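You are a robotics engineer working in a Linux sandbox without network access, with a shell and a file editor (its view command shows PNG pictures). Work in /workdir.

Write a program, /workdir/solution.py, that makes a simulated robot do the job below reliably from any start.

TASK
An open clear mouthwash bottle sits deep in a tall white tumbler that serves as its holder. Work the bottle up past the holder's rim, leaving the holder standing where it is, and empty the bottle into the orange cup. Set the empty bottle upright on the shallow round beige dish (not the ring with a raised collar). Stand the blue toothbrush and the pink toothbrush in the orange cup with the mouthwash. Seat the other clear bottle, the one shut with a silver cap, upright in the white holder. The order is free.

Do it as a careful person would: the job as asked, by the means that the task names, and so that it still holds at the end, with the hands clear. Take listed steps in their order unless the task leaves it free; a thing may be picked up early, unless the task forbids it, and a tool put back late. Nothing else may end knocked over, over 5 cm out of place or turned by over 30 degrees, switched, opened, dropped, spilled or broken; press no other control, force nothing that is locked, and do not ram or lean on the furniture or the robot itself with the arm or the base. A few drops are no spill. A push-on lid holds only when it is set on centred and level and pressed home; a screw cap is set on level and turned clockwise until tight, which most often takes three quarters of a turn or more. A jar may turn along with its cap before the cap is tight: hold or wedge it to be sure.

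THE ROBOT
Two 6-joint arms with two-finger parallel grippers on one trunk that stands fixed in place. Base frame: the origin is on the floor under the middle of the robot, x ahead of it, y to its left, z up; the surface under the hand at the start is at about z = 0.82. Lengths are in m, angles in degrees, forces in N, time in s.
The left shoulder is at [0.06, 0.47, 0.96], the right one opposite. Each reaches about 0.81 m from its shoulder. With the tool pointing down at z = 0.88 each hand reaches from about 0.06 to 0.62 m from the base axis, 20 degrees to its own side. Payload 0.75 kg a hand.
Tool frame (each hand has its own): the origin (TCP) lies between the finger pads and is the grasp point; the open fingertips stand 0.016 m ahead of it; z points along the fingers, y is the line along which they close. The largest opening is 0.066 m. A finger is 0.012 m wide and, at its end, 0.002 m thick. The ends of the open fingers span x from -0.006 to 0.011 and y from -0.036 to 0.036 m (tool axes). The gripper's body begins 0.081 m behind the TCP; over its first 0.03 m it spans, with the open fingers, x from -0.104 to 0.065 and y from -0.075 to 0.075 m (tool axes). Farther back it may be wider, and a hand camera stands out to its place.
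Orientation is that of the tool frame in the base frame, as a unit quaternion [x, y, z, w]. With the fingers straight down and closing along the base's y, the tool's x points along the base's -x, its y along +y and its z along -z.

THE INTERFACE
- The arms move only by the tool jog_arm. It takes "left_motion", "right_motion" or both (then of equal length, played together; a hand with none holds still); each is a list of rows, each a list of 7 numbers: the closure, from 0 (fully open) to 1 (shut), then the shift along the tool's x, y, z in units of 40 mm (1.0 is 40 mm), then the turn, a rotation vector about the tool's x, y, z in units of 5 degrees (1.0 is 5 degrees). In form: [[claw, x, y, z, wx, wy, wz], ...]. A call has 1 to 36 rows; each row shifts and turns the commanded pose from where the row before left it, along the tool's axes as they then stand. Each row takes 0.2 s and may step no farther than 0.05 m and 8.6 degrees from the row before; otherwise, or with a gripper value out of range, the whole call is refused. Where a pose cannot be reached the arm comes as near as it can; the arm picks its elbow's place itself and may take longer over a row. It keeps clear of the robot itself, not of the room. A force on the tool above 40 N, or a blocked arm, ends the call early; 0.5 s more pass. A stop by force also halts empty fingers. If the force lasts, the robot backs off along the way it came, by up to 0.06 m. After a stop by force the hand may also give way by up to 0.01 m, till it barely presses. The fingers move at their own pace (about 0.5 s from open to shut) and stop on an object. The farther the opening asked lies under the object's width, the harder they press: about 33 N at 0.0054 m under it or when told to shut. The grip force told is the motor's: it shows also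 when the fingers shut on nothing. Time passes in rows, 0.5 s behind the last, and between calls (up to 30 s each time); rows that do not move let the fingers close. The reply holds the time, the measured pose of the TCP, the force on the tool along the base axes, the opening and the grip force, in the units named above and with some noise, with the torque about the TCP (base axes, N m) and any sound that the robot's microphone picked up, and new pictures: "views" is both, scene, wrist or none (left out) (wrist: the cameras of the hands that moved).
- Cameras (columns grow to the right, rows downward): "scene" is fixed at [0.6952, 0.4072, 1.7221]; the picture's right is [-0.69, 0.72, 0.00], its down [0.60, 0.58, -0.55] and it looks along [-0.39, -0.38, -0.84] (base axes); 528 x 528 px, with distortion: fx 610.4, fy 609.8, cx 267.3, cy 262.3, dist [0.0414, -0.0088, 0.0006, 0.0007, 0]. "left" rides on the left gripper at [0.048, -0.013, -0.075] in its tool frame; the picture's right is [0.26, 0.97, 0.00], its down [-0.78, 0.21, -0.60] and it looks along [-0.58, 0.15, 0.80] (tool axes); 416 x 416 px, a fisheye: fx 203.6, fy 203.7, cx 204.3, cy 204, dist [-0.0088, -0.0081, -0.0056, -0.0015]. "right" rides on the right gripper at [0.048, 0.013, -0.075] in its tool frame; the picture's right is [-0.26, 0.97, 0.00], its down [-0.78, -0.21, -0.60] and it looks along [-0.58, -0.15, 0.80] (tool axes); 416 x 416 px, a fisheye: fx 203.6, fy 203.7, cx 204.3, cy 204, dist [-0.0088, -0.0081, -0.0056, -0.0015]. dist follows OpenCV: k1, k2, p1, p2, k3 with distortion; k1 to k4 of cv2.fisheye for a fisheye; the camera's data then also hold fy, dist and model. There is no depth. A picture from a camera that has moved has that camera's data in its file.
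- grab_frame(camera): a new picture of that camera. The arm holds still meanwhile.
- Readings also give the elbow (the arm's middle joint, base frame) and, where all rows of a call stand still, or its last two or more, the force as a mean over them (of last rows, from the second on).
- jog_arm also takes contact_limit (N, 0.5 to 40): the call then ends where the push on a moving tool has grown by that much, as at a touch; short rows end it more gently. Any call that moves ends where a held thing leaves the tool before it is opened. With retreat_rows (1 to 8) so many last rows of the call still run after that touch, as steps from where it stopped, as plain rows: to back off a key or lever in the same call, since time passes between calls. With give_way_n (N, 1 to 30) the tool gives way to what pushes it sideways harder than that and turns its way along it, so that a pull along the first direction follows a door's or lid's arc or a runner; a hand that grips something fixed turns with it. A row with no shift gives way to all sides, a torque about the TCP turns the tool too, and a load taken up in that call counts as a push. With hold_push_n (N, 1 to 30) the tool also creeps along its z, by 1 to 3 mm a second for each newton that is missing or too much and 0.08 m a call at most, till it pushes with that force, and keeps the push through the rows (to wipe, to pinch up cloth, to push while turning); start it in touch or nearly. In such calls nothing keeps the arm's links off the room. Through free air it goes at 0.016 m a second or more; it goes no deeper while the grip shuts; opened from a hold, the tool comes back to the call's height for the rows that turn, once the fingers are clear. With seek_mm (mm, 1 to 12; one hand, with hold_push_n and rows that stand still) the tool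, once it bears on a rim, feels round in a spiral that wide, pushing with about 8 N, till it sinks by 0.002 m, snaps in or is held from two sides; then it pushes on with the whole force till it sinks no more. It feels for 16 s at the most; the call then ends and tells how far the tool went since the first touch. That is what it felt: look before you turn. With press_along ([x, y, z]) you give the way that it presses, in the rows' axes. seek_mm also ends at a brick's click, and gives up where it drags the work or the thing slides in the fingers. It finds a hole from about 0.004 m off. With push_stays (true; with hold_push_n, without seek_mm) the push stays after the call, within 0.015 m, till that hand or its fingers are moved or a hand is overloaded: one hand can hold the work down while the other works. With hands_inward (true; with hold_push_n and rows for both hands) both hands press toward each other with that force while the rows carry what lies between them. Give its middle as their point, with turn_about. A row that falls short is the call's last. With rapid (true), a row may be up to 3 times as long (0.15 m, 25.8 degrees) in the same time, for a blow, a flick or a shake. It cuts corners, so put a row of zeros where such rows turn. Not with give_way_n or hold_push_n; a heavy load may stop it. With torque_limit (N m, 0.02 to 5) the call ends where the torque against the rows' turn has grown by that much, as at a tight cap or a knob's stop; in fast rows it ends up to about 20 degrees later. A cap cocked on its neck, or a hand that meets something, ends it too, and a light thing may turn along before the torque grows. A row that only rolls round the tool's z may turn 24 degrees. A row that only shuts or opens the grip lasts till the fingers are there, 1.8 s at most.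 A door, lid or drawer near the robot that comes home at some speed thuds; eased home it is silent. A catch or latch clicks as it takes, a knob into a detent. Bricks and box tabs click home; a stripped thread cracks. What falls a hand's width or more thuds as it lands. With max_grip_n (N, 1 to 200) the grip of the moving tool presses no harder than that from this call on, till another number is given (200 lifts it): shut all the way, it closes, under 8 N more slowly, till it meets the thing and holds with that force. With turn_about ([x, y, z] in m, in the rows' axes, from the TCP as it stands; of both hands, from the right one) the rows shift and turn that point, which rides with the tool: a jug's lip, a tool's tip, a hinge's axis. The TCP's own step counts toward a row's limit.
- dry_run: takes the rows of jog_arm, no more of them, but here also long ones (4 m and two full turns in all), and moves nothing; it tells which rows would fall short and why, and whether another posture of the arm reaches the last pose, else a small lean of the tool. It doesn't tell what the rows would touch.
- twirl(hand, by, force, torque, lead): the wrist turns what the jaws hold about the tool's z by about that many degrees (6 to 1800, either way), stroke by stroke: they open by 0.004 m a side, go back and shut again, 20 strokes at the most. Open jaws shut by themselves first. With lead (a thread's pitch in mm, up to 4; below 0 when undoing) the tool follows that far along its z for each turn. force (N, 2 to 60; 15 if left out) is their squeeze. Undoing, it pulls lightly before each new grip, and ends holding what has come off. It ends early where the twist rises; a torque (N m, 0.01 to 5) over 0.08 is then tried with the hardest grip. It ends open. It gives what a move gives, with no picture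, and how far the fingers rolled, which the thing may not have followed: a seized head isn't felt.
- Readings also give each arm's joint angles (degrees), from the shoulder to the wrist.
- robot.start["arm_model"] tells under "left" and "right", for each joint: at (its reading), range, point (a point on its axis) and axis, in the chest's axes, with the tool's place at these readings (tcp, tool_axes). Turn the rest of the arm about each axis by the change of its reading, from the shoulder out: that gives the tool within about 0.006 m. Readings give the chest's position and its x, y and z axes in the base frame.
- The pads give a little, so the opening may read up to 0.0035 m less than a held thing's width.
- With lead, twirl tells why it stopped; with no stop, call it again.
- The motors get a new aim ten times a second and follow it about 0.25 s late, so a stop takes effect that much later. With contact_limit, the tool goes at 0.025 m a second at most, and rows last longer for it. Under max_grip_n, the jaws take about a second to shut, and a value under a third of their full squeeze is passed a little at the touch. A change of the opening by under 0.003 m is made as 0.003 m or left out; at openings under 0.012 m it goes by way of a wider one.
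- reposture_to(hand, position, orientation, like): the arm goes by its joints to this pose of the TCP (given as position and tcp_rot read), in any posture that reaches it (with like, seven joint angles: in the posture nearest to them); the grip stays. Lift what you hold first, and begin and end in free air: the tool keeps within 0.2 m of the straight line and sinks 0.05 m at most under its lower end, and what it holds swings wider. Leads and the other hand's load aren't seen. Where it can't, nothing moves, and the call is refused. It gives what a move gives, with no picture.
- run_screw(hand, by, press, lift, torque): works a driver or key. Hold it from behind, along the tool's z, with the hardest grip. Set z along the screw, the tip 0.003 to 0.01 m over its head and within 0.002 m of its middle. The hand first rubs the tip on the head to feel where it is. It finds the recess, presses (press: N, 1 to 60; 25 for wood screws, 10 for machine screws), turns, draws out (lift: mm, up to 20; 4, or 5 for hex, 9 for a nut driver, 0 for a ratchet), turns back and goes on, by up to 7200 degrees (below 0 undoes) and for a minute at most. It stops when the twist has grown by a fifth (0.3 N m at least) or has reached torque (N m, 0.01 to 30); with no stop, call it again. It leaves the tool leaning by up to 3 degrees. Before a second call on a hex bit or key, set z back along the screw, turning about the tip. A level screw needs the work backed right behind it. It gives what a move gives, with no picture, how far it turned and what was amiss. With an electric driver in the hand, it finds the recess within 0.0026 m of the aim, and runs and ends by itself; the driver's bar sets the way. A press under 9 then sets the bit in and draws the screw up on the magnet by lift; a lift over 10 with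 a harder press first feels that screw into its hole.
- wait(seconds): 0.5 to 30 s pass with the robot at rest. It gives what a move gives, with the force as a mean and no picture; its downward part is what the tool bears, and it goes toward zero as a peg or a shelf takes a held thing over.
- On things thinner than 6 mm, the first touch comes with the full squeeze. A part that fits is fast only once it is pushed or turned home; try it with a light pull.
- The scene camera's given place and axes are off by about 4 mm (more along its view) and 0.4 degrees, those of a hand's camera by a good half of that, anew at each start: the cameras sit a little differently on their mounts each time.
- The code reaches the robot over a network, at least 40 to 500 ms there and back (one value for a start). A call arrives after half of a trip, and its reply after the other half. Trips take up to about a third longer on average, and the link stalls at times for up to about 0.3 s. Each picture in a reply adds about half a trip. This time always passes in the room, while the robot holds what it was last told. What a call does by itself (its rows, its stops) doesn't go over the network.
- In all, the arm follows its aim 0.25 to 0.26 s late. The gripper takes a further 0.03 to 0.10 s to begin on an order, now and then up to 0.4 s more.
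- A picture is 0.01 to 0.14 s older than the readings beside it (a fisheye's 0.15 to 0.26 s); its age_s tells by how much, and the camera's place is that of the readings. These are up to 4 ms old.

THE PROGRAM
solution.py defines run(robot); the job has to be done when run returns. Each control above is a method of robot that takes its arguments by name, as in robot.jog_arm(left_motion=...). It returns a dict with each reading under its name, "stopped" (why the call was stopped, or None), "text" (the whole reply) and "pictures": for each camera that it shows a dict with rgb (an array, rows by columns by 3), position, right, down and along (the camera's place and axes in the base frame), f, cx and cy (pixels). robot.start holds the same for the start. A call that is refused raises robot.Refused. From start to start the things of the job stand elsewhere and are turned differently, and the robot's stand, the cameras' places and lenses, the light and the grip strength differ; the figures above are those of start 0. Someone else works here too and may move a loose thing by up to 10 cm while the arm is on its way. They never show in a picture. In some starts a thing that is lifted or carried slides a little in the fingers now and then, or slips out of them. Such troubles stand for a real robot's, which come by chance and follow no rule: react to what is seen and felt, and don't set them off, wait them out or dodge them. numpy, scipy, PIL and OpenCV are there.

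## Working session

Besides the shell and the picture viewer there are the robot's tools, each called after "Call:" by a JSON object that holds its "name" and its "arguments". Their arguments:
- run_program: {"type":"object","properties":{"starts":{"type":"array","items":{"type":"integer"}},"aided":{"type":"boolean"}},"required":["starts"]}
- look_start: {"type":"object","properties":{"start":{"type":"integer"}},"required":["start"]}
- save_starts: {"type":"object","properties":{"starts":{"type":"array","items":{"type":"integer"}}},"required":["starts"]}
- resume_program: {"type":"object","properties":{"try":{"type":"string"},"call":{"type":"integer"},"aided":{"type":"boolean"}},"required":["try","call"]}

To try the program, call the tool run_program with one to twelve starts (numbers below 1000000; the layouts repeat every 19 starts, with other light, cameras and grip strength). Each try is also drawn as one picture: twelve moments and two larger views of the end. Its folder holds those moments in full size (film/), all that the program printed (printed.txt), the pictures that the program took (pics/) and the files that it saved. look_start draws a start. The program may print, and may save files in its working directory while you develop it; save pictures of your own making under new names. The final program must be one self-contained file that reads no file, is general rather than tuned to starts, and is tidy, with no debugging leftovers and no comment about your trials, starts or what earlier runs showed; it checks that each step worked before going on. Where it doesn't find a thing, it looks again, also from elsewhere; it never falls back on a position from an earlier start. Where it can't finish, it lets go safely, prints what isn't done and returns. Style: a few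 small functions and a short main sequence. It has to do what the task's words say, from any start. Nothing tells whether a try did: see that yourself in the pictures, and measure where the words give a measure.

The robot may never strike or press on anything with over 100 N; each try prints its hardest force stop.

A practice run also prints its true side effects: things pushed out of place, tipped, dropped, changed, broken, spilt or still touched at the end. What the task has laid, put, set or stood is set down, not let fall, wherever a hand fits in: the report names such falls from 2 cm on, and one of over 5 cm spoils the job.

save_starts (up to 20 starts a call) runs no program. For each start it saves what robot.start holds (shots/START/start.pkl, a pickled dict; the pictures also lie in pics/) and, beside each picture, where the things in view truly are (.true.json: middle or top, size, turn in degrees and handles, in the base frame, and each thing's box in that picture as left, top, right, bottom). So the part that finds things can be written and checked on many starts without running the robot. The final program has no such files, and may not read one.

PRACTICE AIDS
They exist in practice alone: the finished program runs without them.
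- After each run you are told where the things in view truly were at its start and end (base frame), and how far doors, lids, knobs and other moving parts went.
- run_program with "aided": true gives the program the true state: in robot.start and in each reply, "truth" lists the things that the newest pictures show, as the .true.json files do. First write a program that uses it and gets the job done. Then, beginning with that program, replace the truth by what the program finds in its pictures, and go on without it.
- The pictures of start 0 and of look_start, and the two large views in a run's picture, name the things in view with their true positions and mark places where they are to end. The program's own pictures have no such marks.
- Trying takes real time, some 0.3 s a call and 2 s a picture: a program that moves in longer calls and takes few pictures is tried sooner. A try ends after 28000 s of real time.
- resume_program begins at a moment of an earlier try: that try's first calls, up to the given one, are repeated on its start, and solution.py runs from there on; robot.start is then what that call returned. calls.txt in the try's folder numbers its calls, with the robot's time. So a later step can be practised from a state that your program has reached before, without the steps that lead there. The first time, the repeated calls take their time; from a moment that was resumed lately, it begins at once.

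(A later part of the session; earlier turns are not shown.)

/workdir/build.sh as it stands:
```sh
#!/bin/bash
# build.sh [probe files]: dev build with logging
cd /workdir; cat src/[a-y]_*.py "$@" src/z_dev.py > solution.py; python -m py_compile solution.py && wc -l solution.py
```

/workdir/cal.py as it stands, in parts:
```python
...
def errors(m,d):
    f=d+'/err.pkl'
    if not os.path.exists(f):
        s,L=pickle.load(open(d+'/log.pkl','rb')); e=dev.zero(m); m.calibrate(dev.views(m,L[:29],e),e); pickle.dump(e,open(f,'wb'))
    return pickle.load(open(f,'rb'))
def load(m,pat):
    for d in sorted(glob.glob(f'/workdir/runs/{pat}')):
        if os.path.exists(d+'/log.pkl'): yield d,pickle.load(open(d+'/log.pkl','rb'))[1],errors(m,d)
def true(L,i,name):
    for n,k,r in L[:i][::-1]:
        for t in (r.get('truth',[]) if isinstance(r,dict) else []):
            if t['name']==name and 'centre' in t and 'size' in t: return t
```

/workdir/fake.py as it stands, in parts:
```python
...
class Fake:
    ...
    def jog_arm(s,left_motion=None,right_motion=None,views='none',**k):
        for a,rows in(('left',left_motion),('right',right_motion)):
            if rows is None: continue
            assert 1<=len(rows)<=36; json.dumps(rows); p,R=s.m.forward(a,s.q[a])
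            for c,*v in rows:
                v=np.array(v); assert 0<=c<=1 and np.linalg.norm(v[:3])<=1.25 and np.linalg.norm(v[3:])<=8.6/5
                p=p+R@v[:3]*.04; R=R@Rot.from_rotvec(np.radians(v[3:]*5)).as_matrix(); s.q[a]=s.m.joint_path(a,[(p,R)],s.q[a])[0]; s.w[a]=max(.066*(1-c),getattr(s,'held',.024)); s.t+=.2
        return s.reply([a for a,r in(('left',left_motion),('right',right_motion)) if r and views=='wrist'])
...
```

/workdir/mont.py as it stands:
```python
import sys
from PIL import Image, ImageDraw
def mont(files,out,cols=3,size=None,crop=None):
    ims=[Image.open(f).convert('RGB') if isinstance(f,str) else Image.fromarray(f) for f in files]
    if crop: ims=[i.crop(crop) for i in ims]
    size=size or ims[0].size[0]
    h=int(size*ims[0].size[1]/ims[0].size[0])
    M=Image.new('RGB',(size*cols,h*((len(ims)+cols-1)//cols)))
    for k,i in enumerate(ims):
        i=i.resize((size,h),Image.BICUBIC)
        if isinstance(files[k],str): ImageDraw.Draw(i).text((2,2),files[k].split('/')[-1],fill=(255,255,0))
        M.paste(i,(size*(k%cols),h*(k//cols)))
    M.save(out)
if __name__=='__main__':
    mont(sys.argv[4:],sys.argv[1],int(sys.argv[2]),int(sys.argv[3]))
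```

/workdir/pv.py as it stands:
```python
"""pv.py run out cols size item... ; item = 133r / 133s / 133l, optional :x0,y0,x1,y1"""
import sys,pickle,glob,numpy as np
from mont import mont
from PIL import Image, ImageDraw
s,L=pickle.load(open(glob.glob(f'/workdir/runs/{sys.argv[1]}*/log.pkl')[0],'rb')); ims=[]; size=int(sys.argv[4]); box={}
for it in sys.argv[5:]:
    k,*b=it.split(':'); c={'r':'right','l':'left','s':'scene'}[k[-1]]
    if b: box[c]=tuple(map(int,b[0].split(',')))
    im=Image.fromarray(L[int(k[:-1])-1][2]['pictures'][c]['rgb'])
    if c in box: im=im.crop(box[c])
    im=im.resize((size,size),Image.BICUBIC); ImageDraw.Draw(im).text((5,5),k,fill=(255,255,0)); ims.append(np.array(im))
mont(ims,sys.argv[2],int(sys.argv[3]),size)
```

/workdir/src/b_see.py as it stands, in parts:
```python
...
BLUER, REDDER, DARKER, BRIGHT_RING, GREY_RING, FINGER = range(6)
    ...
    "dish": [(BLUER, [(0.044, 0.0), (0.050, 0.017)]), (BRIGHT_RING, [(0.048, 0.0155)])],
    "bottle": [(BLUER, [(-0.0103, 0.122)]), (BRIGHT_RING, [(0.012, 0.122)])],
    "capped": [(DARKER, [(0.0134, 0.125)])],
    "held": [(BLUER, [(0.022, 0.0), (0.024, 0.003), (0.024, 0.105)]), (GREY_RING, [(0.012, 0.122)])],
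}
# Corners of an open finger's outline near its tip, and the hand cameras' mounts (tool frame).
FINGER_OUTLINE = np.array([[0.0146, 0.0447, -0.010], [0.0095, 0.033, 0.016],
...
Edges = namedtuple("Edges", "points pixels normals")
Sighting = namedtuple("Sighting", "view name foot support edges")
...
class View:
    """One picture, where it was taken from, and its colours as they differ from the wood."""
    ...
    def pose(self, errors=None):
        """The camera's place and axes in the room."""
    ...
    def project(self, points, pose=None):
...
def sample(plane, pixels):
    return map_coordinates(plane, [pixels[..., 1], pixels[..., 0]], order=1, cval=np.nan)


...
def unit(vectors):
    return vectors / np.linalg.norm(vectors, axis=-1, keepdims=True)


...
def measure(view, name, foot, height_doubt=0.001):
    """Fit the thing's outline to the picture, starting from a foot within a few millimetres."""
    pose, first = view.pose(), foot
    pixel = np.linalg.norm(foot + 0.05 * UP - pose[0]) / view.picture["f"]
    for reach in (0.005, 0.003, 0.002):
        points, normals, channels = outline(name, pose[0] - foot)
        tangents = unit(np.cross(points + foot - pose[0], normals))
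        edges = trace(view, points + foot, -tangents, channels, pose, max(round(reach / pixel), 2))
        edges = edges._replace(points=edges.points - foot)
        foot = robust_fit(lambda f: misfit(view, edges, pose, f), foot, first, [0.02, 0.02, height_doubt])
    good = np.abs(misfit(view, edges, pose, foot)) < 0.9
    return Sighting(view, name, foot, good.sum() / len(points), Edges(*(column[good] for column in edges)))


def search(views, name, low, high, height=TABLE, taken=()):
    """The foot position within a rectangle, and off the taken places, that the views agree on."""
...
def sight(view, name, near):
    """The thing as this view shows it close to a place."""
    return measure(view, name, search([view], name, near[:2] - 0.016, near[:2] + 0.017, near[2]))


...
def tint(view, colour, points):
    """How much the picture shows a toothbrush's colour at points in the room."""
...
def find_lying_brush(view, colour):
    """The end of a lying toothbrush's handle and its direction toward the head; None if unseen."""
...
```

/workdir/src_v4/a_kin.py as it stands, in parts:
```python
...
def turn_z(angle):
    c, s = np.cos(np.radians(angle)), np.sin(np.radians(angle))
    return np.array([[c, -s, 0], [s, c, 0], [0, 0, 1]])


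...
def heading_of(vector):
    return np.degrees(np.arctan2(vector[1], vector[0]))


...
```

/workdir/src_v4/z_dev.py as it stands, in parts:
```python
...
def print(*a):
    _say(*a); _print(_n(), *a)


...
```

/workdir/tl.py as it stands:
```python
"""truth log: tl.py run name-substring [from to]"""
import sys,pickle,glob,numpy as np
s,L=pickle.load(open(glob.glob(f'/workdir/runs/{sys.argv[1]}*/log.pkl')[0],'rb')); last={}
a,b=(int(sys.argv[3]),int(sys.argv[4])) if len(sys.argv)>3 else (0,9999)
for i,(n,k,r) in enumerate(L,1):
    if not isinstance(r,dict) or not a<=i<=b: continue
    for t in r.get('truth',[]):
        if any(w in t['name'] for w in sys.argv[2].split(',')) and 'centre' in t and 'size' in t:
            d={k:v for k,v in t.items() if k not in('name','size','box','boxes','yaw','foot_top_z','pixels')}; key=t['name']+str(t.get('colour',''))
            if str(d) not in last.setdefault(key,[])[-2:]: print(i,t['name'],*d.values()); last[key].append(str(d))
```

Call:
{"name": "resume_program", "arguments": {"try": "016_start56", "call": 60, "aided": true}}

```text
start 56: the program ran to its end; ended at 118 s after 12 calls; force stops 0; side effects: toner/cap is still touched; picture: runs/017_start56/film.png
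truly, at the start (base frame, m): mouthwash bottle middle [0.32, -0.12, 0.894], turned 90.0 degrees; bleed cup middle [0.333, 0.004, 0.865], turned -66.0 degrees; soil pipe dust cap middle [0.384, -0.264, 0.828], turned -174.0 degrees; toothbrush middle [0.264, 0.206, 0.825], turned 162.0 degrees; bleed cup top [0.333, 0.004, 0.824], turned -66.0 degrees; toothbrush middle [0.364, 0.206, 0.825], turned 161.0 degrees; face toner bottle middle [0.287, -0.316, 0.881], turned -106.0 degrees; tumbler top [0.32, -0.12, 0.825], turned 90.0 degrees; lid middle [0.287, -0.316, 0.938], turned -106.0 degrees; toothbrush tumbler middle [0.32, -0.12, 0.869], turned 90.0 degrees; screwdriver switch middle [0.523, -0.211, 0.862], slid to 0.0 (shut 0.0, open 0.014); cordless screwdriver middle [0.521, -0.28, 0.837], turned 90.0 degrees; lid middle [0.42, -0.39, 0.828], turned 90.0 degrees; flush valve flapper middle [0.515, -0.023, 0.835], turned 120.0 degrees; toilet floor flange middle [0.535, 0.15, 0.84], turned 90.0 degrees; multilayer press joint middle [0.6, -0.15, 0.833], turned -90.0 degrees
truly, at the end (base frame, m): mouthwash bottle middle [0.387, -0.265, 0.893], turned 69.0 degrees; bleed cup middle [0.333, 0.004, 0.865], turned -66.0 degrees; soil pipe dust cap middle [0.384, -0.264, 0.828], turned -174.0 degrees; toothbrush middle [0.264, 0.206, 0.825], turned 162.0 degrees; bleed cup top [0.333, 0.004, 0.824], turned -66.0 degrees; toothbrush middle [0.364, 0.206, 0.825], turned 161.0 degrees; face toner bottle middle [0.283, -0.319, 0.918], turned -105.0 degrees; tumbler top [0.32, -0.12, 0.825], turned 90.0 degrees; lid middle [0.283, -0.319, 0.975], turned -105.0 degrees; lid middle [0.42, -0.39, 0.828], turned 90.0 degrees; toothbrush tumbler middle [0.32, -0.12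, 0.869], turned 90.0 degrees; cordless screwdriver middle [0.521, -0.28, 0.837], turned 90.0 degrees; screwdriver switch middle [0.523, -0.211, 0.862], slid to 0.0 (shut 0.0, open 0.014); sealant pot middle [0.52, 0.43, 0.84], turned 90.0 degrees; damp timber batten middle [0.505, 0.56, 0.832], turned 90.0 degrees; detail scrubbing brush middle [0.501, -0.53, 0.827], turned 95.0 degrees
truly, parts that move: screwdriver switch slides from 0 (shut) to 14 (open) mm: 0 at the start, 0 to 0 on the way, 0 at the end; hose clip band slides from -37 (shut) to 37 (open) mm: 0 at the start, 0 to 0 on the way, 0 at the end
108.4 0.944 0.0264 32.7 (0.882, 0) None
109.3 0.9455 0.0264 32.9 (0.883, 1) None
110.1 0.9485 0.0264 33.5 (0.884, 0) None
110.9 0.9507 0.0264 33.3 (0.886, 1) None
111.8 0.9542 0.0264 33.0 (0.889, 1) None
112.6 0.9581 0.0264 32.8 (0.893, 1) None
113.4 0.9622 0.0264 32.7 (0.897, 1) None
114.2 0.966 0.0264 33.0 (0.901, 1) None
115.1 0.9699 0.0264 33.2 (0.905, 1) None
115.9 0.9743 0.0264 32.8 (0.909, 1) None
116.7 0.9785 0.0264 32.8 (0.913, 1) None
117.5 0.9828 0.0264 32.8 (0.918, 1) None
```

```bash
cd /workdir; cat > solution.py <<'EOF'
import numpy as np, pickle
ROWS=[[1.0, -0.1727756730854211, -0.023736606983349246, -0.35090003335879544, 0.006864688587071947, -0.35931870677577604, 0.037470219769343775], [1.0, -0.041229426809730754, -0.015820458455758954, -0.17357237953645802, 0.013619717469486817, 0.00012874014460469488, 0.01911893782225562], [1.0, -0.055281338111849404, -0.02097260564661383, -0.23309446559068267, 0.017236213476092412, 0.00020492423656121492, 0.02589265085883155], [1.0, -0.04106494028628229, -0.01543319337459145, -0.17336015446046885, 0.012052175334471265, 0.00017608273940202955, 0.01939384448445201], [1.0, -0.01820890161597328, -0.006808211952804432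, -0.07691518222179673, 0.00514156933561504, 8.453262336042611e-05, 0.00863667928807273]]
def run(robot):
    def show(r):
        t=[t for t in r.get('truth',[]) if t['name']=='face toner bottle']
        print(r['t'], r['right_position'][2], r['right_width'], r['right_grip_force'], t and (t[0]['centre'][2], t[0]['tilt']), r['stopped'])
        return r['stopped']
    for k in range(4):
        if show(robot.jog_arm(right_motion=ROWS, views='wrist')): break
        show(robot.jog_arm(right_motion=[[1]+[-x for x in r[1:]] for r in ROWS[::-1]], views='wrist'))
EOF
```

```text
(no output)
```

Call:
{"name": "resume_program", "arguments": {"try": "016_start56", "call": 60, "aided": true}}

```text
start 56: the program ran to its end; ended at 113 s after 3 calls; force stops 0; side effects: none; picture: runs/018_start56/film.png
truly, at the start (base frame, m): mouthwash bottle middle [0.32, -0.12, 0.894], turned 90.0 degrees; bleed cup middle [0.333, 0.004, 0.865], turned -66.0 degrees; soil pipe dust cap middle [0.384, -0.264, 0.828], turned -174.0 degrees; toothbrush middle [0.264, 0.206, 0.825], turned 162.0 degrees; bleed cup top [0.333, 0.004, 0.824], turned -66.0 degrees; toothbrush middle [0.364, 0.206, 0.825], turned 161.0 degrees; face toner bottle middle [0.287, -0.316, 0.881], turned -106.0 degrees; tumbler top [0.32, -0.12, 0.825], turned 90.0 degrees; lid middle [0.287, -0.316, 0.938], turned -106.0 degrees; toothbrush tumbler middle [0.32, -0.12, 0.869], turned 90.0 degrees; screwdriver switch middle [0.523, -0.211, 0.862], slid to 0.0 (shut 0.0, open 0.014); cordless screwdriver middle [0.521, -0.28, 0.837], turned 90.0 degrees; lid middle [0.42, -0.39, 0.828], turned 90.0 degrees; flush valve flapper middle [0.515, -0.023, 0.835], turned 120.0 degrees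; toilet floor flange middle [0.535, 0.15, 0.84], turned 90.0 degrees; multilayer press joint middle [0.6, -0.15, 0.833], turned -90.0 degrees
truly, at the end (base frame, m): mouthwash bottle middle [0.387, -0.265, 0.893], turned 69.0 degrees; bleed cup middle [0.333, 0.004, 0.865], turned -66.0 degrees; soil pipe dust cap middle [0.384, -0.264, 0.828], turned -174.0 degrees; toothbrush middle [0.264, 0.206, 0.825], turned 162.0 degrees; bleed cup top [0.333, 0.004, 0.824], turned -66.0 degrees; toothbrush middle [0.364, 0.206, 0.825], turned 161.0 degrees; face toner bottle middle [0.289, -0.316, 0.881], turned -103.0 degrees; tumbler top [0.32, -0.12, 0.825], turned 90.0 degrees; lid middle [0.289, -0.316, 0.938], turned -103.0 degrees; lid middle [0.42, -0.39, 0.828], turned 90.0 degrees; toothbrush tumbler middle [0.32, -0.12, 0.869], turned 90.0 degrees; cordless screwdriver middle [0.521, -0.28, 0.837], turned 90.0 degrees; screwdriver switch middle [0.523, -0.211, 0.862], slid to 0.0 (shut 0.0, open 0.014); sealant pot middle [0.52, 0.43, 0.84], turned 90.0 degrees; damp timber batten middle [0.505, 0.56, 0.832], turned 90.0 degrees; detail scrubbing brush middle [0.501, -0.53, 0.827], turned 95.0 degrees
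truly, parts that move: screwdriver switch slides from 0 (shut) to 14 (open) mm: 0 at the start, 0 to 0 on the way, 0 at the end; moisture meter switch slides from 0 (shut) to 14 (open) mm: 0 at the start, 0 to 0 on the way, 0 at the end; silicone dispenser plunger slides from 0 (shut) to 16 (open) mm: -0 at the start, -0 to -0 on the way, -0 at the end
109.2 0.9744 0.0264 32.7 (0.912, 0) None
110.8 0.9442 0.0264 33.3 (0.882, 0) None
113.1 0.9759 0.0 23.7 (0.881, 0) stopped in row 5 (right hand): the held thing left the tool; the commanded pose is now the measured one
```

```bash
cd /workdir; python - <<'EOF'
import pickle,glob
s,L=pickle.load(open('runs/016_start58/log.pkl','rb'))
rows=L[61][1]['right_motion']
open('solution.py','w').write(f'''
ROWS={rows}
def run(robot):
    z=[]
    for k in range(20):
        r=robot.jog_arm(right_motion=ROWS, views='none'); z.append(round(r['right_width']*1000,1))
        if r['stopped']: print(k, r['stopped']); break
        robot.jog_arm(right_motion=[[1]+[-x for x in r[1:]] for r in ROWS[::-1]], views='none')
    print(z)
''')
EOF
```

```text
(no output)
```

Call:
{"name": "resume_program", "arguments": {"try": "016_start58", "call": 61}}

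```text
start 58: the program ran to its end; ended at 226 s after 40 calls; force stops 0; side effects: toner is still touched; toner/cap is still touched; picture: runs/019_start58/film.png
truly, at the start (base frame, m): mouthwash bottle middle [0.32, -0.02, 0.894], turned 90.0 degrees; bleed cup middle [0.33, 0.096, 0.865], turned 154.0 degrees; soil pipe dust cap middle [0.42, -0.076, 0.828], turned -1.0 degrees; toothbrush middle [0.264, 0.306, 0.825], turned 162.0 degrees; bleed cup top [0.33, 0.096, 0.824], turned 154.0 degrees; toothbrush middle [0.364, 0.306, 0.825], turned 161.0 degrees; face toner bottle middle [0.268, -0.247, 0.881], turned -126.0 degrees; tumbler top [0.32, -0.02, 0.825], turned 90.0 degrees; lid middle [0.268, -0.247, 0.938], turned -126.0 degrees; toothbrush tumbler middle [0.32, -0.02, 0.869], turned 90.0 degrees; detail scrubbing brush middle [0.501, -0.43, 0.827], turned 95.0 degrees; lid middle [0.42, -0.29, 0.828], turned 90.0 degrees; toilet floor flange middle [0.535, 0.25, 0.84], turned 90.0 degrees; cistern fill nozzle middle [0.56, -0.52, 0.841], turned 90.0 degrees; flush valve flapper middle [0.515, 0.077, 0.835], turned 120.0 degrees; new tap cartridge middle [0.58, -0.41, 0.848], turned 90.0 degrees
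truly, at the end (base frame, m): mouthwash bottle middle [0.425, -0.072, 0.893], turned 78.0 degrees; bleed cup middle [0.33, 0.096, 0.865], turned 154.0 degrees; soil pipe dust cap middle [0.42, -0.076, 0.828], turned -1.0 degrees; toothbrush middle [0.264, 0.306, 0.825], turned 162.0 degrees; bleed cup top [0.33, 0.096, 0.824], turned 154.0 degrees; toothbrush middle [0.364, 0.306, 0.825], turned 161.0 degrees; face toner bottle middle [0.275, -0.24, 0.882], turned -127.0 degrees; tumbler top [0.32, -0.02, 0.825], turned 90.0 degrees; lid middle [0.276, -0.239, 0.939], turned -127.0 degrees; lid middle [0.42, -0.29, 0.828], turned 90.0 degrees; toothbrush tumbler middle [0.32, -0.02, 0.869], turned 90.0 degrees; cordless screwdriver middle [0.521, -0.18, 0.837], turned 90.0 degrees; screwdriver switch middle [0.523, -0.111, 0.862], slid to 0.0 (shut 0.0, open 0.014); detail scrubbing brush middle [0.501, -0.43, 0.827], turned 95.0 degrees; battery pack middle [0.53, 0.4, 0.851], turned 90.0 degrees; sealant pot middle [0.52, 0.53, 0.84], turned 90.0 degrees
truly, parts that move: moisture meter switch slides from 0 (shut) to 14 (open) mm: 0 at the start, 0 to 0 on the way, 0 at the end; screwdriver switch slides from 0 (shut) to 14 (open) mm: 0 at the start, 0 to 0 on the way, 0 at the end
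[26.4, 26.4, 26.4, 26.4, 26.4, 26.4, 26.4, 26.4, 26.4, 26.4, 26.4, 26.4, 26.4, 26.4, 26.4, 26.4, 26.4, 26.4, 26.4, 26.4]
```

```bash
cd /workdir; ./build.sh; for n in 55 56; do echo == $n; sed -n '/liquid/,$p' runs/016_start$n/notes.txt | grep -v "find\|release"; done; python tl.py 016_start55 toothbrush 140 212 | grep -v tumbler; python tl.py 016_start56 toothbrush 160 180 | grep -v tumbler
```

```text
1235 solution.py
== 55
122 liquid True
134 touch_down 0.0329 [-0.9  1.4  2.5]
136 grip 0.0081 [-1.9  1.9 -0.8]
139 l cup [ 0.5 -2.4 -0.3] s1.00
145 l cup [-1.3  0.6 -0. ] s0.91
154 touch_down 0.0329 [ 0.8 -3.  12.7]
156 grip 0.0 [-0.4 -1.   1.8]
156 Trouble: the pink toothbrush is not in the fingers.
205 touch_down 0.0326 [-0.7 -0.2  2.7]
207 grip 0.0048 [-0.4  0.5 -0.5]
207 Trouble: the pink toothbrush is not in the fingers.
254 touch_down 0.0326 [-0.  -0.2  2.7]
256 grip 0.0081 [-0.5  1.4 -0.2]
259 l cup [-0.5 -0.9 -0.2] s0.98
265 l cup [ 3.2  5.6 -0.3] s0.81
== 56
162 liquid True
174 touch_down 0.0331 [-0.5 -0.5  2.6]
176 grip 0.0 [-1.6  0.4 -0.1]
176 Trouble: the blue toothbrush is not in the fingers.
223 touch_down 0.0331 [ 0.2 -1.7  2.8]
225 grip 0.0082 [-0.6  0.  -0.4]
228 l cup [ 0.6 -3.5  0.3] s1.00
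234 l cup [-3.7 -0.5  0.5] s0.91
246 touch_down 0.0331 [-1.2 -0.5  3.3]
248 grip 0.0082 [-1.7 -0.3  0.9]
251 l cup [-0.6 -0.3  0.3] s0.96
259 l cup [ 2.1 -1.7  0.4] s0.88
140 toothbrush [0.295, 0.047, 0.991] 21
140 toothbrush [0.364, 0.206, 0.825] 90
141 toothbrush [0.301, 0.055, 0.902] 22
142 toothbrush [0.307, 0.048, 0.889] 35
142 toothbrush [0.364, 0.206, 0.825] 90
143 toothbrush [0.306, 0.048, 0.889] 35
144 toothbrush [0.306, 0.048, 0.888] 35
144 toothbrush [0.364, 0.206, 0.825] 90
151 toothbrush [0.376, 0.149, 0.825] 90
152 toothbrush [0.306, 0.048, 0.888] 35
152 toothbrush [0.378, 0.148, 0.825] 90
153 toothbrush [0.379, 0.147, 0.825] 90
154 toothbrush [0.306, 0.048, 0.888] 35
207 toothbrush [0.378, 0.147, 0.825] 90
160 toothbrush [0.264, 0.206, 0.825] 90
160 toothbrush [0.364, 0.206, 0.825] 90
168 toothbrush [0.31, 0.269, 0.825] 90
```

```bash
cd /workdir; python - <<'EOF'
import pickle,numpy as np,dev,cal
m=dev.lib(); d='runs/016_start55'; s,L=pickle.load(open(d+'/log.pkl','rb')); e=cal.errors(m,d)
for i,(n,k,r) in enumerate(L,1):
    if 145<i<258 and isinstance(r,dict) and 'left' in r.get('pictures',{}) and not (158<i<188 or 210<i<238):
        v=m.View(r,'left',e); f=m.find_lying_brush(v,'pink')
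        t=[t for t in r['truth'] if t['name']=='toothbrush' and t['centre'][2]<.84]
        print(i,f and ((f[0]*1000).round(),round(m.heading_of(f[1]))),[(t['centre'],t['yaw']) for t in t])
EOF
```

```text
148 (array([355., 132., 825.]), 90) [([0.364, 0.206, 0.825], 161.0)]
150 (array([356., 128., 825.]), 90) [([0.364, 0.206, 0.825], 161.0)]
194 (array([370., 105., 825.]), 89) [([0.379, 0.147, 0.825], 176.0)]
196 (array([370.,  89., 825.]), 89) [([0.379, 0.147, 0.825], 176.0)]
198 (array([370.,  97., 825.]), 89) [([0.379, 0.147, 0.825], 176.0)]
245 (array([369., 100., 825.]), 89) [([0.378, 0.147, 0.825], 176.0)]
247 (array([369.,  90., 825.]), 89) [([0.378, 0.147, 0.825], 176.0)]
```

```bash
cd /workdir; python pv.py 016_start55 /tmp/a.png 4 380 150l 194l 196l 198l
```

```text
(no output)
```

View /tmp/a.png

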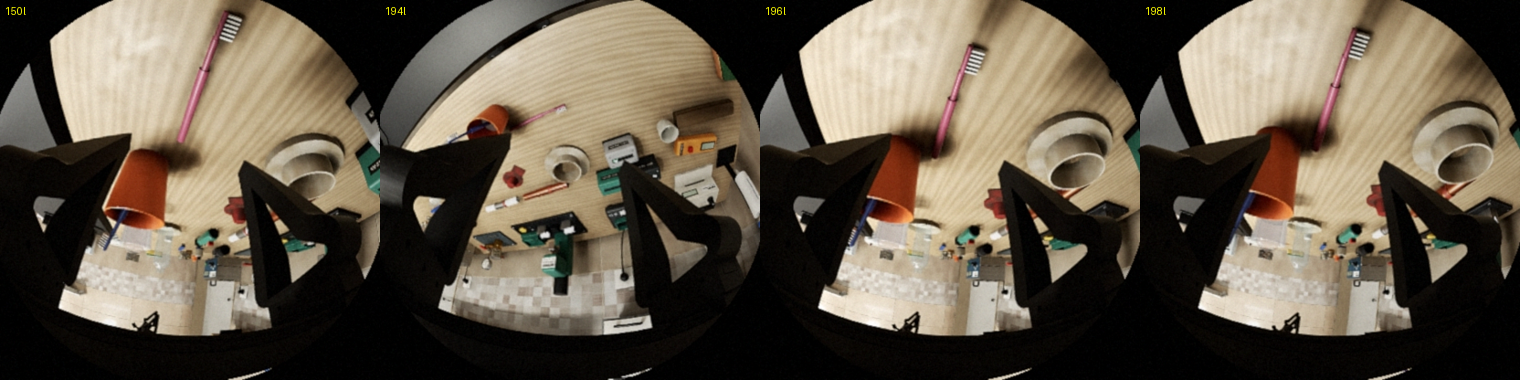

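```bash
cd /workdir; cat > bset.py <<'EOF'
"""dataset of left-hand looks at lying brushes: (run, call, reply, errors, colour, true centre in the calibrated frame)"""
import pickle,numpy as np,dev,cal,os
m=dev.lib(); out=[]
for d,L,e in cal.load(m,'01[456]_*'):
    notes=open(d+'/notes.txt').read().split('\n')
    liq=[int(l.split()[0]) for l in notes if 'liquid' in l]
    if not liq: continue
    f=[l for l in notes if 'find cup' in l][0]; cupm=np.array([float(x) for x in f.split('[')[1].strip(']').split()])/1000
    off=cupm-np.array(cal.true(L,29,'bleed cup')['centre'][:2])
    for i,(n,k,r) in enumerate(L,1):
        if i>liq[0] and isinstance(r,dict) and 'left' in r.get('pictures',{}) and r['left_width']>.03:
            v=m.View(r,'left',e)
            for c in ('blue','pink'):
                g=m.find_lying_brush(v,c)
                ts=[t for t in r['truth'] if t['name']=='toothbrush' and t['centre'][2]<.84]
                if g and ts:
                    t=min(ts,key=lambda t:np.linalg.norm(t['centre']-(g[0]+.075*g[1])))
                    rr={kk:vv for kk,vv in r.items() if kk!='truth'}
                    out.append((d[-11:],i,rr,e,c,np.array(t['centre'])+np.r_[off,0],t,v.pose()[0]))
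pickle.dump(out,open('bset.pkl','wb')); print(len(out), out[0][6])
EOF
time python bset.py
```

```text
290 {'name': 'toothbrush', 'centre': [0.264, 0.207, 0.825], 'size': [0.01, 0.017, 0.153], 'yaw': 162.0, 'tilt': 90, 'foot_top_z': [0.82, 0.83]}
real	6m46.990s
user	7m13.909s
sys	0m2.132s
```

```bash
cd /workdir; ls -la bset.pkl; cat > t42.py <<'EOF'
import pickle,numpy as np,dev,cv2
from PIL import Image
m=dev.lib(); D=pickle.load(open('bset.pkl','rb')); rows=[]; errs=[]
for k,(run,i,r,e,c,ctr,t,eye) in enumerate(D):
    v=m.View(r,'left',e); g=m.find_lying_brush(v,c); way=g[1]
    dist=np.linalg.norm(eye-ctr); err=(g[0]-(ctr-.0765*way))@way
    errs.append((run,i,c,round(dist,2),round(err*1000)))
    if (k%17==0 and dist<.26) or (abs(err)>.012 and dist<.26):
        s,u=np.meshgrid(np.arange(-.11,.11,.0005),np.arange(-.018,.018,.0005))
        side=np.cross(m.UP,way); P=ctr+side*((g[0]-ctr)@side)+s[...,None]*way+u[...,None]*side; px=v.project(P)
        im=np.nan_to_num(np.stack([m.sample(p,px) for p in cv2.split(v.rgb)],-1)); ti=(m.tint(v,c,P).clip(0,.6)*425)
        rows.append(np.hstack([im,np.stack([ti]*3,-1)]).astype(np.uint8)); print(errs[-1],end=' ')
Image.fromarray(np.vstack(rows[:14])).save('/tmp/a.png')
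E=np.array([x[3:] for x in errs]); print(); print('close',np.percentile(E[E[:,0]<.26,1],[0,5,50,95,100]),'far',np.percentile(E[E[:,0]>=.26,1],[0,5,50,95,100]))
EOF
time python t42.py
```

```text
-rw-r--r-- 1 agent agent 100789665 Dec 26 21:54 bset.pkl
('014_start39', 133, 'blue', np.float64(0.18), -2) ('014_start41', 127, 'pink', np.float64(0.21), -5) ('015_start36', 148, 'pink', np.float64(0.17), -6) ('015_start50', 126, 'pink', np.float64(0.21), -7) ('016_start54', 156, 'pink', np.float64(0.17), -3) ('016_start55', 196, 'pink', np.float64(0.19), 15) ('016_start55', 198, 'blue', np.float64(0.18), 357) ('016_start55', 198, 'pink', np.float64(0.18), 23) ('016_start55', 247, 'pink', np.float64(0.19), 16) ('016_start56', 216, 'blue', np.float64(0.18), -4) ('016_start60', 323, 'pink', np.float64(0.17), -3) 
close [ -7.    -6.55  -4.     1.   357.  ] far [-316.    -3.     0.   264.2  335. ]
real	0m54.570s
user	0m51.741s
sys	0m2.824s
```

View /tmp/a.png

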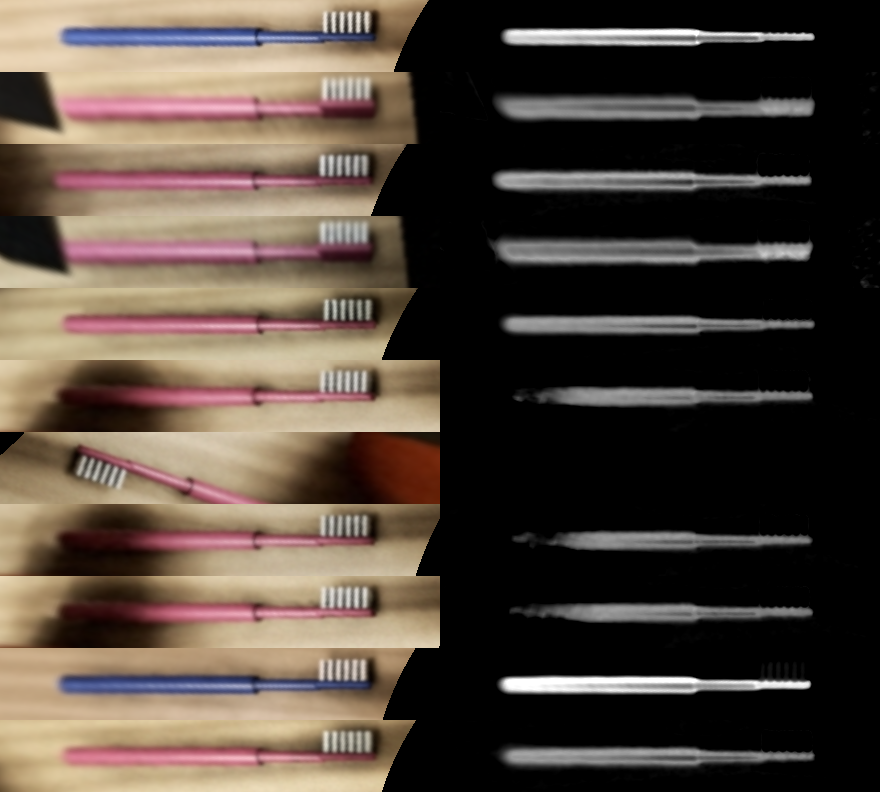

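```bash
cd /workdir; for n in 54 60; do sed -n '/liquid/,$p' runs/016_start$n/notes.txt | grep "l cup\|Trouble" | tr '\n' ';'; echo; done; sed -n '/touch_down 0.04/,$p' runs/016_start51/notes.txt | head -22 | tr '\n' ';'
```

```text
143 l cup [ 1.1 -0.3 -0.3] s1.00;151 l cup [ 1.  -2.6  0.1] s1.00;169 l cup [-0.1  0.1 -0.2] s0.98;175 l cup [ 0.6 -1.1  0. ] s0.93;178 Trouble: the blue toothbrush is not to be seen.;210 Trouble: the blue toothbrush is not to be seen.;242 Trouble: the blue toothbrush is not to be seen.;
219 l cup [-0.1 -4.7 -0.3] s1.00;225 l cup [-3.4  2.5 -0.1] s0.98;225 Trouble: the blue toothbrush is not standing in the cup.;257 Trouble: the blue toothbrush is not to be seen.;289 Trouble: the blue toothbrush is not to be seen.;335 l cup [ 0.6 -3.4 -0.3] s0.98;341 l cup [-3.7  0.1 -0. ] s0.91;
117 touch_down 0.0454 [3.9 1.  0.7];118 release 0.0659 [1.4 0.7 1. ];121 r bottle [ 9.4  2.2 -0.2] s0.44;122 s bottle [-18.   -7.6  -0.1] s0.39;122 Trouble: the open bottle is not where it should be.;123 release 0.0659 [ 2.4 -0.6 -0.3];125 release 0.0659 [1.4 1.1 3.2];153 find cup [434.  86.];153 find holder [365. -63.];153 find dish [ 350. -178.];153 find capped [366. -61.];153 find bottle None;156 r bottle [ 4.6 -1.8 -0.2] s0.46;157 s bottle [ 15.5 -18.1   0. ] s0.26;157 Trouble: the open bottle is not where it should be.;158 release 0.0659 [ 1.  -1.6  0.9];160 release 0.0659 [-0.5  0.7 -2.9];188 find cup [434.  86.];188 find holder [365. -63.];188 find dish [ 350. -178.];188 find capped [366. -61.];188 find bottle [521. 193.];
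```

```bash
cd /workdir; python pv.py 016_start54 /tmp/b.png 2 380 151l 175l; python pv.py 016_start60 /tmp/c.png 2 380 225l 341l;  python pv.py 016_start51 /tmp/d.png 4 380 121r 156r 90r 122s:100,250,380,530 2>/dev/null || python pv.py 016_start51 /tmp/d.png 4 380 121r 156r 55r 122s:100,250,380,530; python - <<'EOF'
from PIL import Image
a,b,c=[Image.open(f'/tmp/{x}.png') for x in 'bcd']; im=Image.new('RGB',(1520,760)); im.paste(a,(0,0)); im.paste(b,(760,0)); im.paste(c,(0,380)); im.save('/tmp/a.png')
EOF
grep "r bottle" runs/016_start51/notes.txt | head -3
```

```text
54 r bottle [19.2 18.7  0. ] s0.19
84 r bottle [-0.4  0.9 -0.2] s0.54
121 r bottle [ 9.4  2.2 -0.2] s0.44
```

View /tmp/a.png

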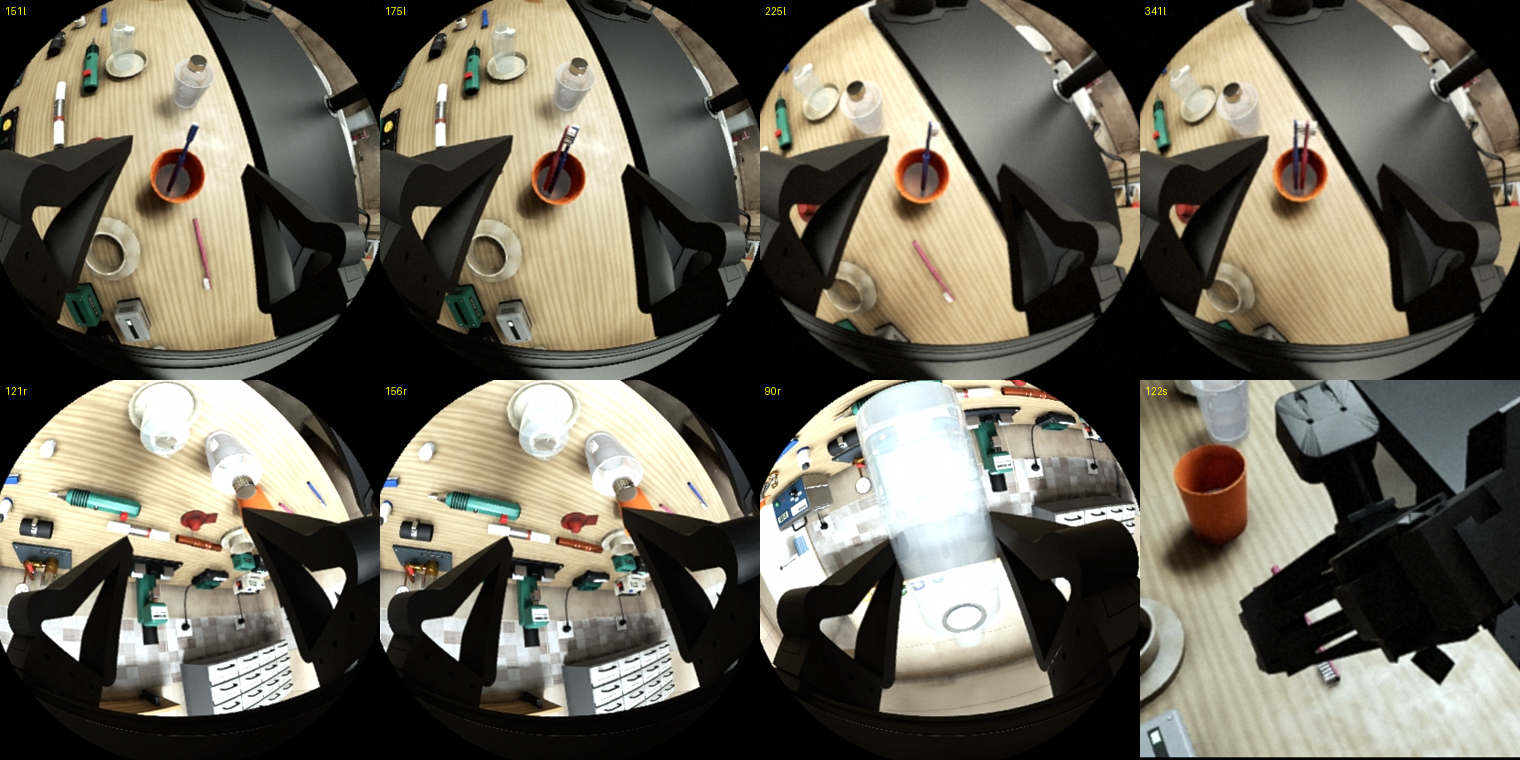

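```bash
cd /workdir; cat > oset.py <<'EOF'
"""dataset: views with true feet (calibrated frame) of standing things; one pickle per run"""
import pickle,numpy as np,dev,cal,os,re,sys
m=dev.lib(); NM={'cup':'bleed cup','holder':'toothbrush tumbler','dish':'soil pipe dust cap','capped':'face toner bottle','bottle':'mouthwash bottle'}
def items(pat):
    for d,L,e in cal.load(m,pat):
        notes=open(d+'/notes.txt').read()
        found={n:np.array([float(x) for x in re.search(r'find %s \[(.*)\]'%n,notes).group(1).split()])/1000 for n in ('cup','holder','dish') if re.search(r'find %s \['%n,notes)}
        if len(found)<3: continue
        off={n:found[n]-np.array(cal.true(L,29,NM[n])['centre'][:2]) for n in found}
        cur={}
        for i,(n,k,r) in enumerate(L,1):
            if not isinstance(r,dict): continue
            for t in r.get('truth',[]):
                for a,b in NM.items():
                    if t['name']==b and 'size' in t and 'centre' in t: cur[a]=t
            for c in r.get('pictures',{}):
                feet={}
                for a,t in cur.items():
                    if t['tilt']<3 and t['foot_top_z'][0]<.828:
                        near=min(found,key=lambda q:np.linalg.norm(found[q]-t['centre'][:2])); feet[a]=np.r_[t['centre'][:2]+off[near],t['foot_top_z'][0]]
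                yield d[-11:],i,c,r,e,feet,notes
EOF
cat > t43.py <<'EOF'
from oset import *
import collections
B=m.SHAPES['bottle']
m.SHAPES['b2']=B+[(m.BLUER,[(0.024,0.02),(0.024,0.105)])]
m.SHAPES['b3']=B+[(m.BLUER,[(0.024,0.06),(0.024,0.105)])]
m.SHAPES['b4']=[B[1],(m.BLUER,[(0.024,0.02),(0.024,0.105)])]
R=collections.defaultdict(list)
for run,i,c,r,e,feet,notes in items('01[56]_*'):
    if 'bottle' not in feet or np.linalg.norm((feet['bottle']-feet['holder'])[:2])<.03 or f'\n{i} r bottle' not in notes: continue
    v=m.View(r,c,e); line=[]
    for n in ('bottle','b2','b3','b4'):
        s=m.sight(v,n,feet['bottle']+[.004,-.003,0]); er=(s.foot-feet['bottle'])[:2]*1000
        w=max(m.sight(v,n,feet['bottle']+o).support for o in ([.05,0,0],[0,-.05,0],[-.04,.03,0]))
        R[n].append((s.support,np.linalg.norm(er),w)); line.append(f'{s.support:.2f} {er.round()} ({w:.2f})')
    if R['bottle'][-1][0]<.65: print(run,i,*line)
for n,a in R.items(): a=np.array(a); print(n,len(a),'sup',np.percentile(a[:,0],[0,5,25,50]).round(2),'err',np.percentile(a[:,1],[50,90,100]).round(1),'wrong',np.percentile(a[:,2],[50,90,100]).round(2))
EOF
time python t43.py
```

```text
016_start51 54 0.26 [ 23. -22.] (0.31) 0.18 [ 24. -21.] (0.19) 0.19 [ 24. -22.] (0.21) 0.12 [4. 2.] (0.22)
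016_start51 84 0.54 [-0. -1.] (0.42) 0.41 [3. 2.] (0.33) 0.30 [1. 0.] (0.35) 0.46 [3. 2.] (0.26)
016_start51 121 0.42 [6. 4.] (0.38) 0.35 [4. 2.] (0.24) 0.34 [4. 2.] (0.24) 0.41 [4. 2.] (0.17)
016_start51 156 0.57 [1. 0.] (0.35) 0.38 [2. 1.] (0.22) 0.43 [2. 1.] (0.21) 0.51 [4. 2.] (0.21)
bottle 55 sup [0.26 0.56 0.89 0.97] err [ 0.8  1.4 32. ] wrong [0.36 0.43 0.5 ]
b2 55 sup [0.18 0.4  0.69 0.71] err [ 0.9  1.8 31.7] wrong [0.26 0.31 0.35]
b3 55 sup [0.19 0.4  0.7  0.76] err [ 0.8  1.5 32. ] wrong [0.26 0.32 0.36]
b4 55 sup [0.12 0.47 0.56 0.61] err [1.1 4.2 4.8] wrong [0.24 0.29 0.34]
real	0m19.750s
user	0m19.508s
sys	0m0.460s
```

```bash
cd /workdir; head -12 runs/016_start33/notes.txt | tr '\n' ';'; cat > t44.py <<'EOF'
from oset import *
import collections
B=m.SHAPES['bottle']
m.SHAPES['b2']=B+[(m.BLUER,[(0.024,0.02),(0.024,0.105)])]
S=collections.defaultdict(list); N={}
for run,i,c,r,e,feet,notes in items('016_*'):
    ends=[int(x) for x in re.findall(r'(\d+) find cup',notes)]
    j=[x for x in ends if x-27<=i<=x]
    if j: S[run,j[0]].append((r,c,e)); N[run,j[0]]=feet
seen=collections.Counter()
for key,vs in S.items():
    feet=N[key]; inh=np.linalg.norm((feet['bottle']-feet['holder'])[:2])<.03
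    seen[key[0],inh]+=1
    if seen[key[0],inh]>1: continue
    V=[m.View(*x) for x in vs]; out=[]
    for n in ('bottle','b2'):
        f=m.search(V,n,*m.WORK_AREA,.822,[feet['cup'],feet['capped'],feet['bottle']])
        top=lambda f:' '.join(f'{int(100*x)}' for x in sorted([m.measure(v,n,f).support for v in V])[:-5:-1])
        t=m.search(V,n,feet['bottle'][:2]-.008,feet['bottle'][:2]+.009,feet['bottle'][2])
        out.append(f'| true {top(t)} false {top(f)} @{(f[:2]*100).round().astype(int)}')
    print(key[0][-2:],key[1],'H' if inh else 'D',*out,flush=True)
EOF
time python t44.py
```

```text
1 release 0.066 [0.2 0.2 0.1];2 release 0.066 [-0.1  0.   0.1];29 find cup [376.  63.];29 find holder [320. -69.];29 find dish [427. -96.];29 find capped [ 325. -197.];29 find bottle [452. -29.];32 r bottle [15.2 -0.6  0.5] s0.33;33 s bottle [  1.4 -13.6  -0.1] s0.21;33 Trouble: the open bottle is not where it should be.;33 Trouble: the right arm can't go that way.;34 release 0.066 [-3.9  0.5  1.7];33 29 H | true 83 77 73 68 false 62 59 52 34 @[45 -2] | true 50 49 48 44 false 25 25 22 21 @[ 43 -22]
49 29 H | true 100 94 79 58 false 48 40 40 38 @[45  2] | true 72 58 50 34 false 28 28 24 23 @[ 53 -20]
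51 29 H | true 55 45 33 23 false 47 31 30 29 @[ 52 -17] | true 38 30 22 19 false 33 32 31 26 @[ 56 -20]
51 153 D | true 52 48 43 25 false 62 36 36 36 @[49 -5] | true 54 42 39 32 false 36 28 25 21 @[ 56 -15]
52 29 H | true 100 73 69 69 false 59 52 37 31 @[ 45 -10] | true 66 49 47 45 false 33 31 26 19 @[ 51 -17]
53 29 H | true 88 83 77 69 false 51 34 27 26 @[48 -9] | true 58 52 50 48 false 25 23 23 20 @[ 52 -21]
54 29 H | true 91 83 79 76 false 44 34 31 31 @[48 -4] | true 60 52 50 50 false 34 23 21 19 @[ 53 -11]
54 207 D | true 90 83 62 59 false 40 31 27 27 @[35 10] | true 78 62 54 52 false 32 29 25 24 @[ 53 -11]
55 29 H | true 100 77 65 56 false 45 33 33 31 @[33 -1] | true 69 50 42 41 false 34 32 31 26 @[ 51 -20]
55 191 D | true 84 68 68 58 false 55 51 47 29 @[51 -4] | true 77 66 54 54 false 32 30 27 27 @[ 51 -20]
56 29 H | true 100 84 76 65 false 51 27 25 22 @[ 54 -15] | true 70 52 45 42 false 32 30 25 19 @[ 52 -20]
56 93 D | true 100 75 69 69 false 48 34 33 27 @[ 54 -15] | true 83 63 60 58 false 30 29 26 25 @[ 52 -21]
57 29 H | true 94 77 65 65 false 47 43 38 31 @[ 52 -17] | true 63 46 45 44 false 28 23 21 18 @[ 56 -21]
57 95 D | true 100 95 79 66 false 51 44 43 41 @[48 10] | true 84 72 62 53 false 23 19 19 18 @[36 -6]
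58 29 H | true 79 75 70 66 false 54 36 33 31 @[48 -4] | true 50 48 45 44 false 26 25 18 18 @[ 52 -11]
59 29 H | true 86 77 75 73 false 41 38 37 33 @[ 56 -13] | true 55 48 47 46 false 31 26 26 25 @[ 52 -16]
60 29 H | true 100 77 73 70 false 61 52 51 41 @[45  6] | true 69 50 45 43 false 38 30 29 25 @[ 51 -21]
60 93 D | true 98 80 75 66 false 47 41 37 27 @[ 47 -12] | true 82 75 61 60 false 33 32 23 23 @[ 51 -21]
real	2m30.406s
user	2m29.936s
sys	0m1.111s
```

```bash
cd /workdir; python - <<'EOF'
def sub(path, old, new):
    s=open(path).read(); assert s.count(old)==1, (path, old, s.count(old)); open(path,'w').write(s.replace(old,new))
sub('src/b_see.py','''    "bottle": [(BLUER, [(-0.0103, 0.122)]), (BRIGHT_RING, [(0.012, 0.122)])],
''','''    "bottle": [(BLUER, [(-0.0103, 0.122)]), (BRIGHT_RING, [(0.012, 0.122)]), (BLUER, [(0.024, 0.02), (0.024, 0.105)])],
''')
sub('src/b_see.py','''# Corners of an open''','''SHOWS = {"bottle": 0.72}  # only so much of the clear bottle's outline ever shows
# Corners of an open''')
sub('src/b_see.py','''    return Sighting(view, name, foot, good.sum() / len(points), Edges(*(column[good] for column in edges)))''',
'''    support = good.sum() / len(points) / SHOWS.get(name, 1)
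    return Sighting(view, name, foot, support, Edges(*(column[good] for column in edges)))''')
EOF
./build.sh; cat > sset.py <<'EOF'
from oset import *
out=[]
for run,i,c,r,e,feet,notes in items('01[456]_*'):
    liq=re.search(r'(\d+) liquid',notes)
    if not liq or i<=int(liq.group(1)) or 'cup' not in feet or r['left_grip_force']>15 if 'left_grip_force' in r else False: continue
    if not liq or i<=int(liq.group(1)): continue
    if c=='right' or (c=='left' and f'\n{i} l cup' not in notes): continue
    ts=[t for t in r['truth'] if t['name']=='toothbrush' and .87<t['centre'][2]<.91]
    out.append((run,i,c,{k:v for k,v in r.items() if k!='truth'},e,feet['cup'],len(ts)))
pickle.dump(out,open('sset.pkl','wb')); print(len(out))
EOF
python sset.py; cat > t45.py <<'EOF'
import pickle,numpy as np,dev,cv2
m=dev.lib(); D=pickle.load(open('sset.pkl','rb'))
def score(view,colour,cup):
    ends, rims = np.array([(m.turn_z(lean + skew) @ [-0.024, 0, 0.008], m.turn_z(lean) @ [0.033, 0, 0.092]) for lean in range(0, 360, 2) for skew in range(-80, 81, 8)]).swapaxes(0, 1)
    shafts = ends + np.linspace(0, 0.145, 30)[:, None, None] * m.unit(rims - ends)
    return (m.tint(view, colour, cup + shafts[14:]) / 0.2).clip(0, 1).mean(axis=0).max()
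for run,i,c,r,e,cup,n in D:
    v=m.View(r,c,e); cup=m.sight(v,'cup',cup).foot
    print(f'{run[1:3]}_{run[-2:]}:{i}{c[0]}{n} {score(v,"blue",cup):.2f} {score(v,"pink",cup):.2f}',end=' | ')
EOF
python t45.py
```

```text
1237 solution.py
68
14_29:160l1 1.00 0.57 | 14_29:184l2 1.00 1.00 | 14_36:140l1 0.95 0.44 | 14_36:163l2 0.86 0.94 | 14_37:130s0 0.00 0.20 | 14_37:162s0 0.00 0.19 | 14_37:194s0 0.00 0.18 | 14_37:241l1 0.00 0.99 | 14_38:148l1 0.95 0.45 | 14_38:171l2 1.00 1.00 | 14_39:151l1 0.98 0.45 | 14_39:174l2 0.99 0.97 | 14_40:147l1 0.89 0.49 | 14_40:174l2 0.92 0.86 | 14_41:145l1 0.74 0.46 | 14_41:170s1 0.95 0.87 | 14_41:217l2 0.91 0.93 | 14_42:140l1 0.96 0.49 | 14_42:167s1 0.80 0.89 | 14_42:218l2 0.74 0.69 | 14_43:148s0 0.00 0.63 | 14_43:197l1 1.00 0.49 | 14_43:221l2 1.00 1.00 | 14_46:151l1 1.00 0.44 | 14_46:174l2 1.00 1.00 | 15_29:147l1 1.00 0.48 | 15_29:173l2 1.00 1.00 | 15_36:143l1 0.84 0.45 | 15_36:166l2 0.90 0.95 | 15_45:152l1 1.00 0.44 | 15_45:176l2 1.00 1.00 | 15_47:148l1 0.99 0.47 | 15_47:175l2 1.00 0.81 | 15_48:144l1 1.00 0.51 | 15_48:169l2 1.00 1.00 | 15_49:230l1 0.99 0.44 | 15_49:254l2 0.98 0.94 | 15_50:146l1 1.00 0.49 | 15_50:170l2 0.98 1.00 | 16_49:147l1 0.96 0.46 | 16_49:172l2 0.96 0.99 | 16_52:145l1 0.91 0.50 | 16_52:168l2 0.95 0.95 | 16_53:146l1 1.00 0.45 | 16_53:170l2 1.00 1.00 | 16_54:151l1 1.00 0.42 | 16_54:175l2 0.60 0.77 | 16_54:183s2 1.00 0.96 | 16_54:215s2 1.00 1.00 | 16_54:247s2 0.98 1.00 | 16_55:145l1 0.82 0.52 | 16_55:167s1 0.00 0.03 | 16_55:218s1 0.00 0.01 | 16_55:265l2 0.92 0.89 | 16_56:187s0 0.00 0.39 | 16_56:234l1 0.95 0.44 | 16_56:259l2 0.99 0.96 | 16_57:186l1 0.82 0.48 | 16_57:209l2 0.88 0.92 | 16_58:146l1 0.93 0.44 | 16_58:168l2 0.99 1.00 | 16_59:150l1 0.87 0.45 | 16_59:174l2 0.91 0.90 | 16_60:225l1 0.57 0.44 | 16_60:230s1 0.80 0.80 |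 16_60:262s1 0.80 0.81 | 16_60:294s1 0.81 0.81 | 16_60:341l2 0.83 0.91 | 
```

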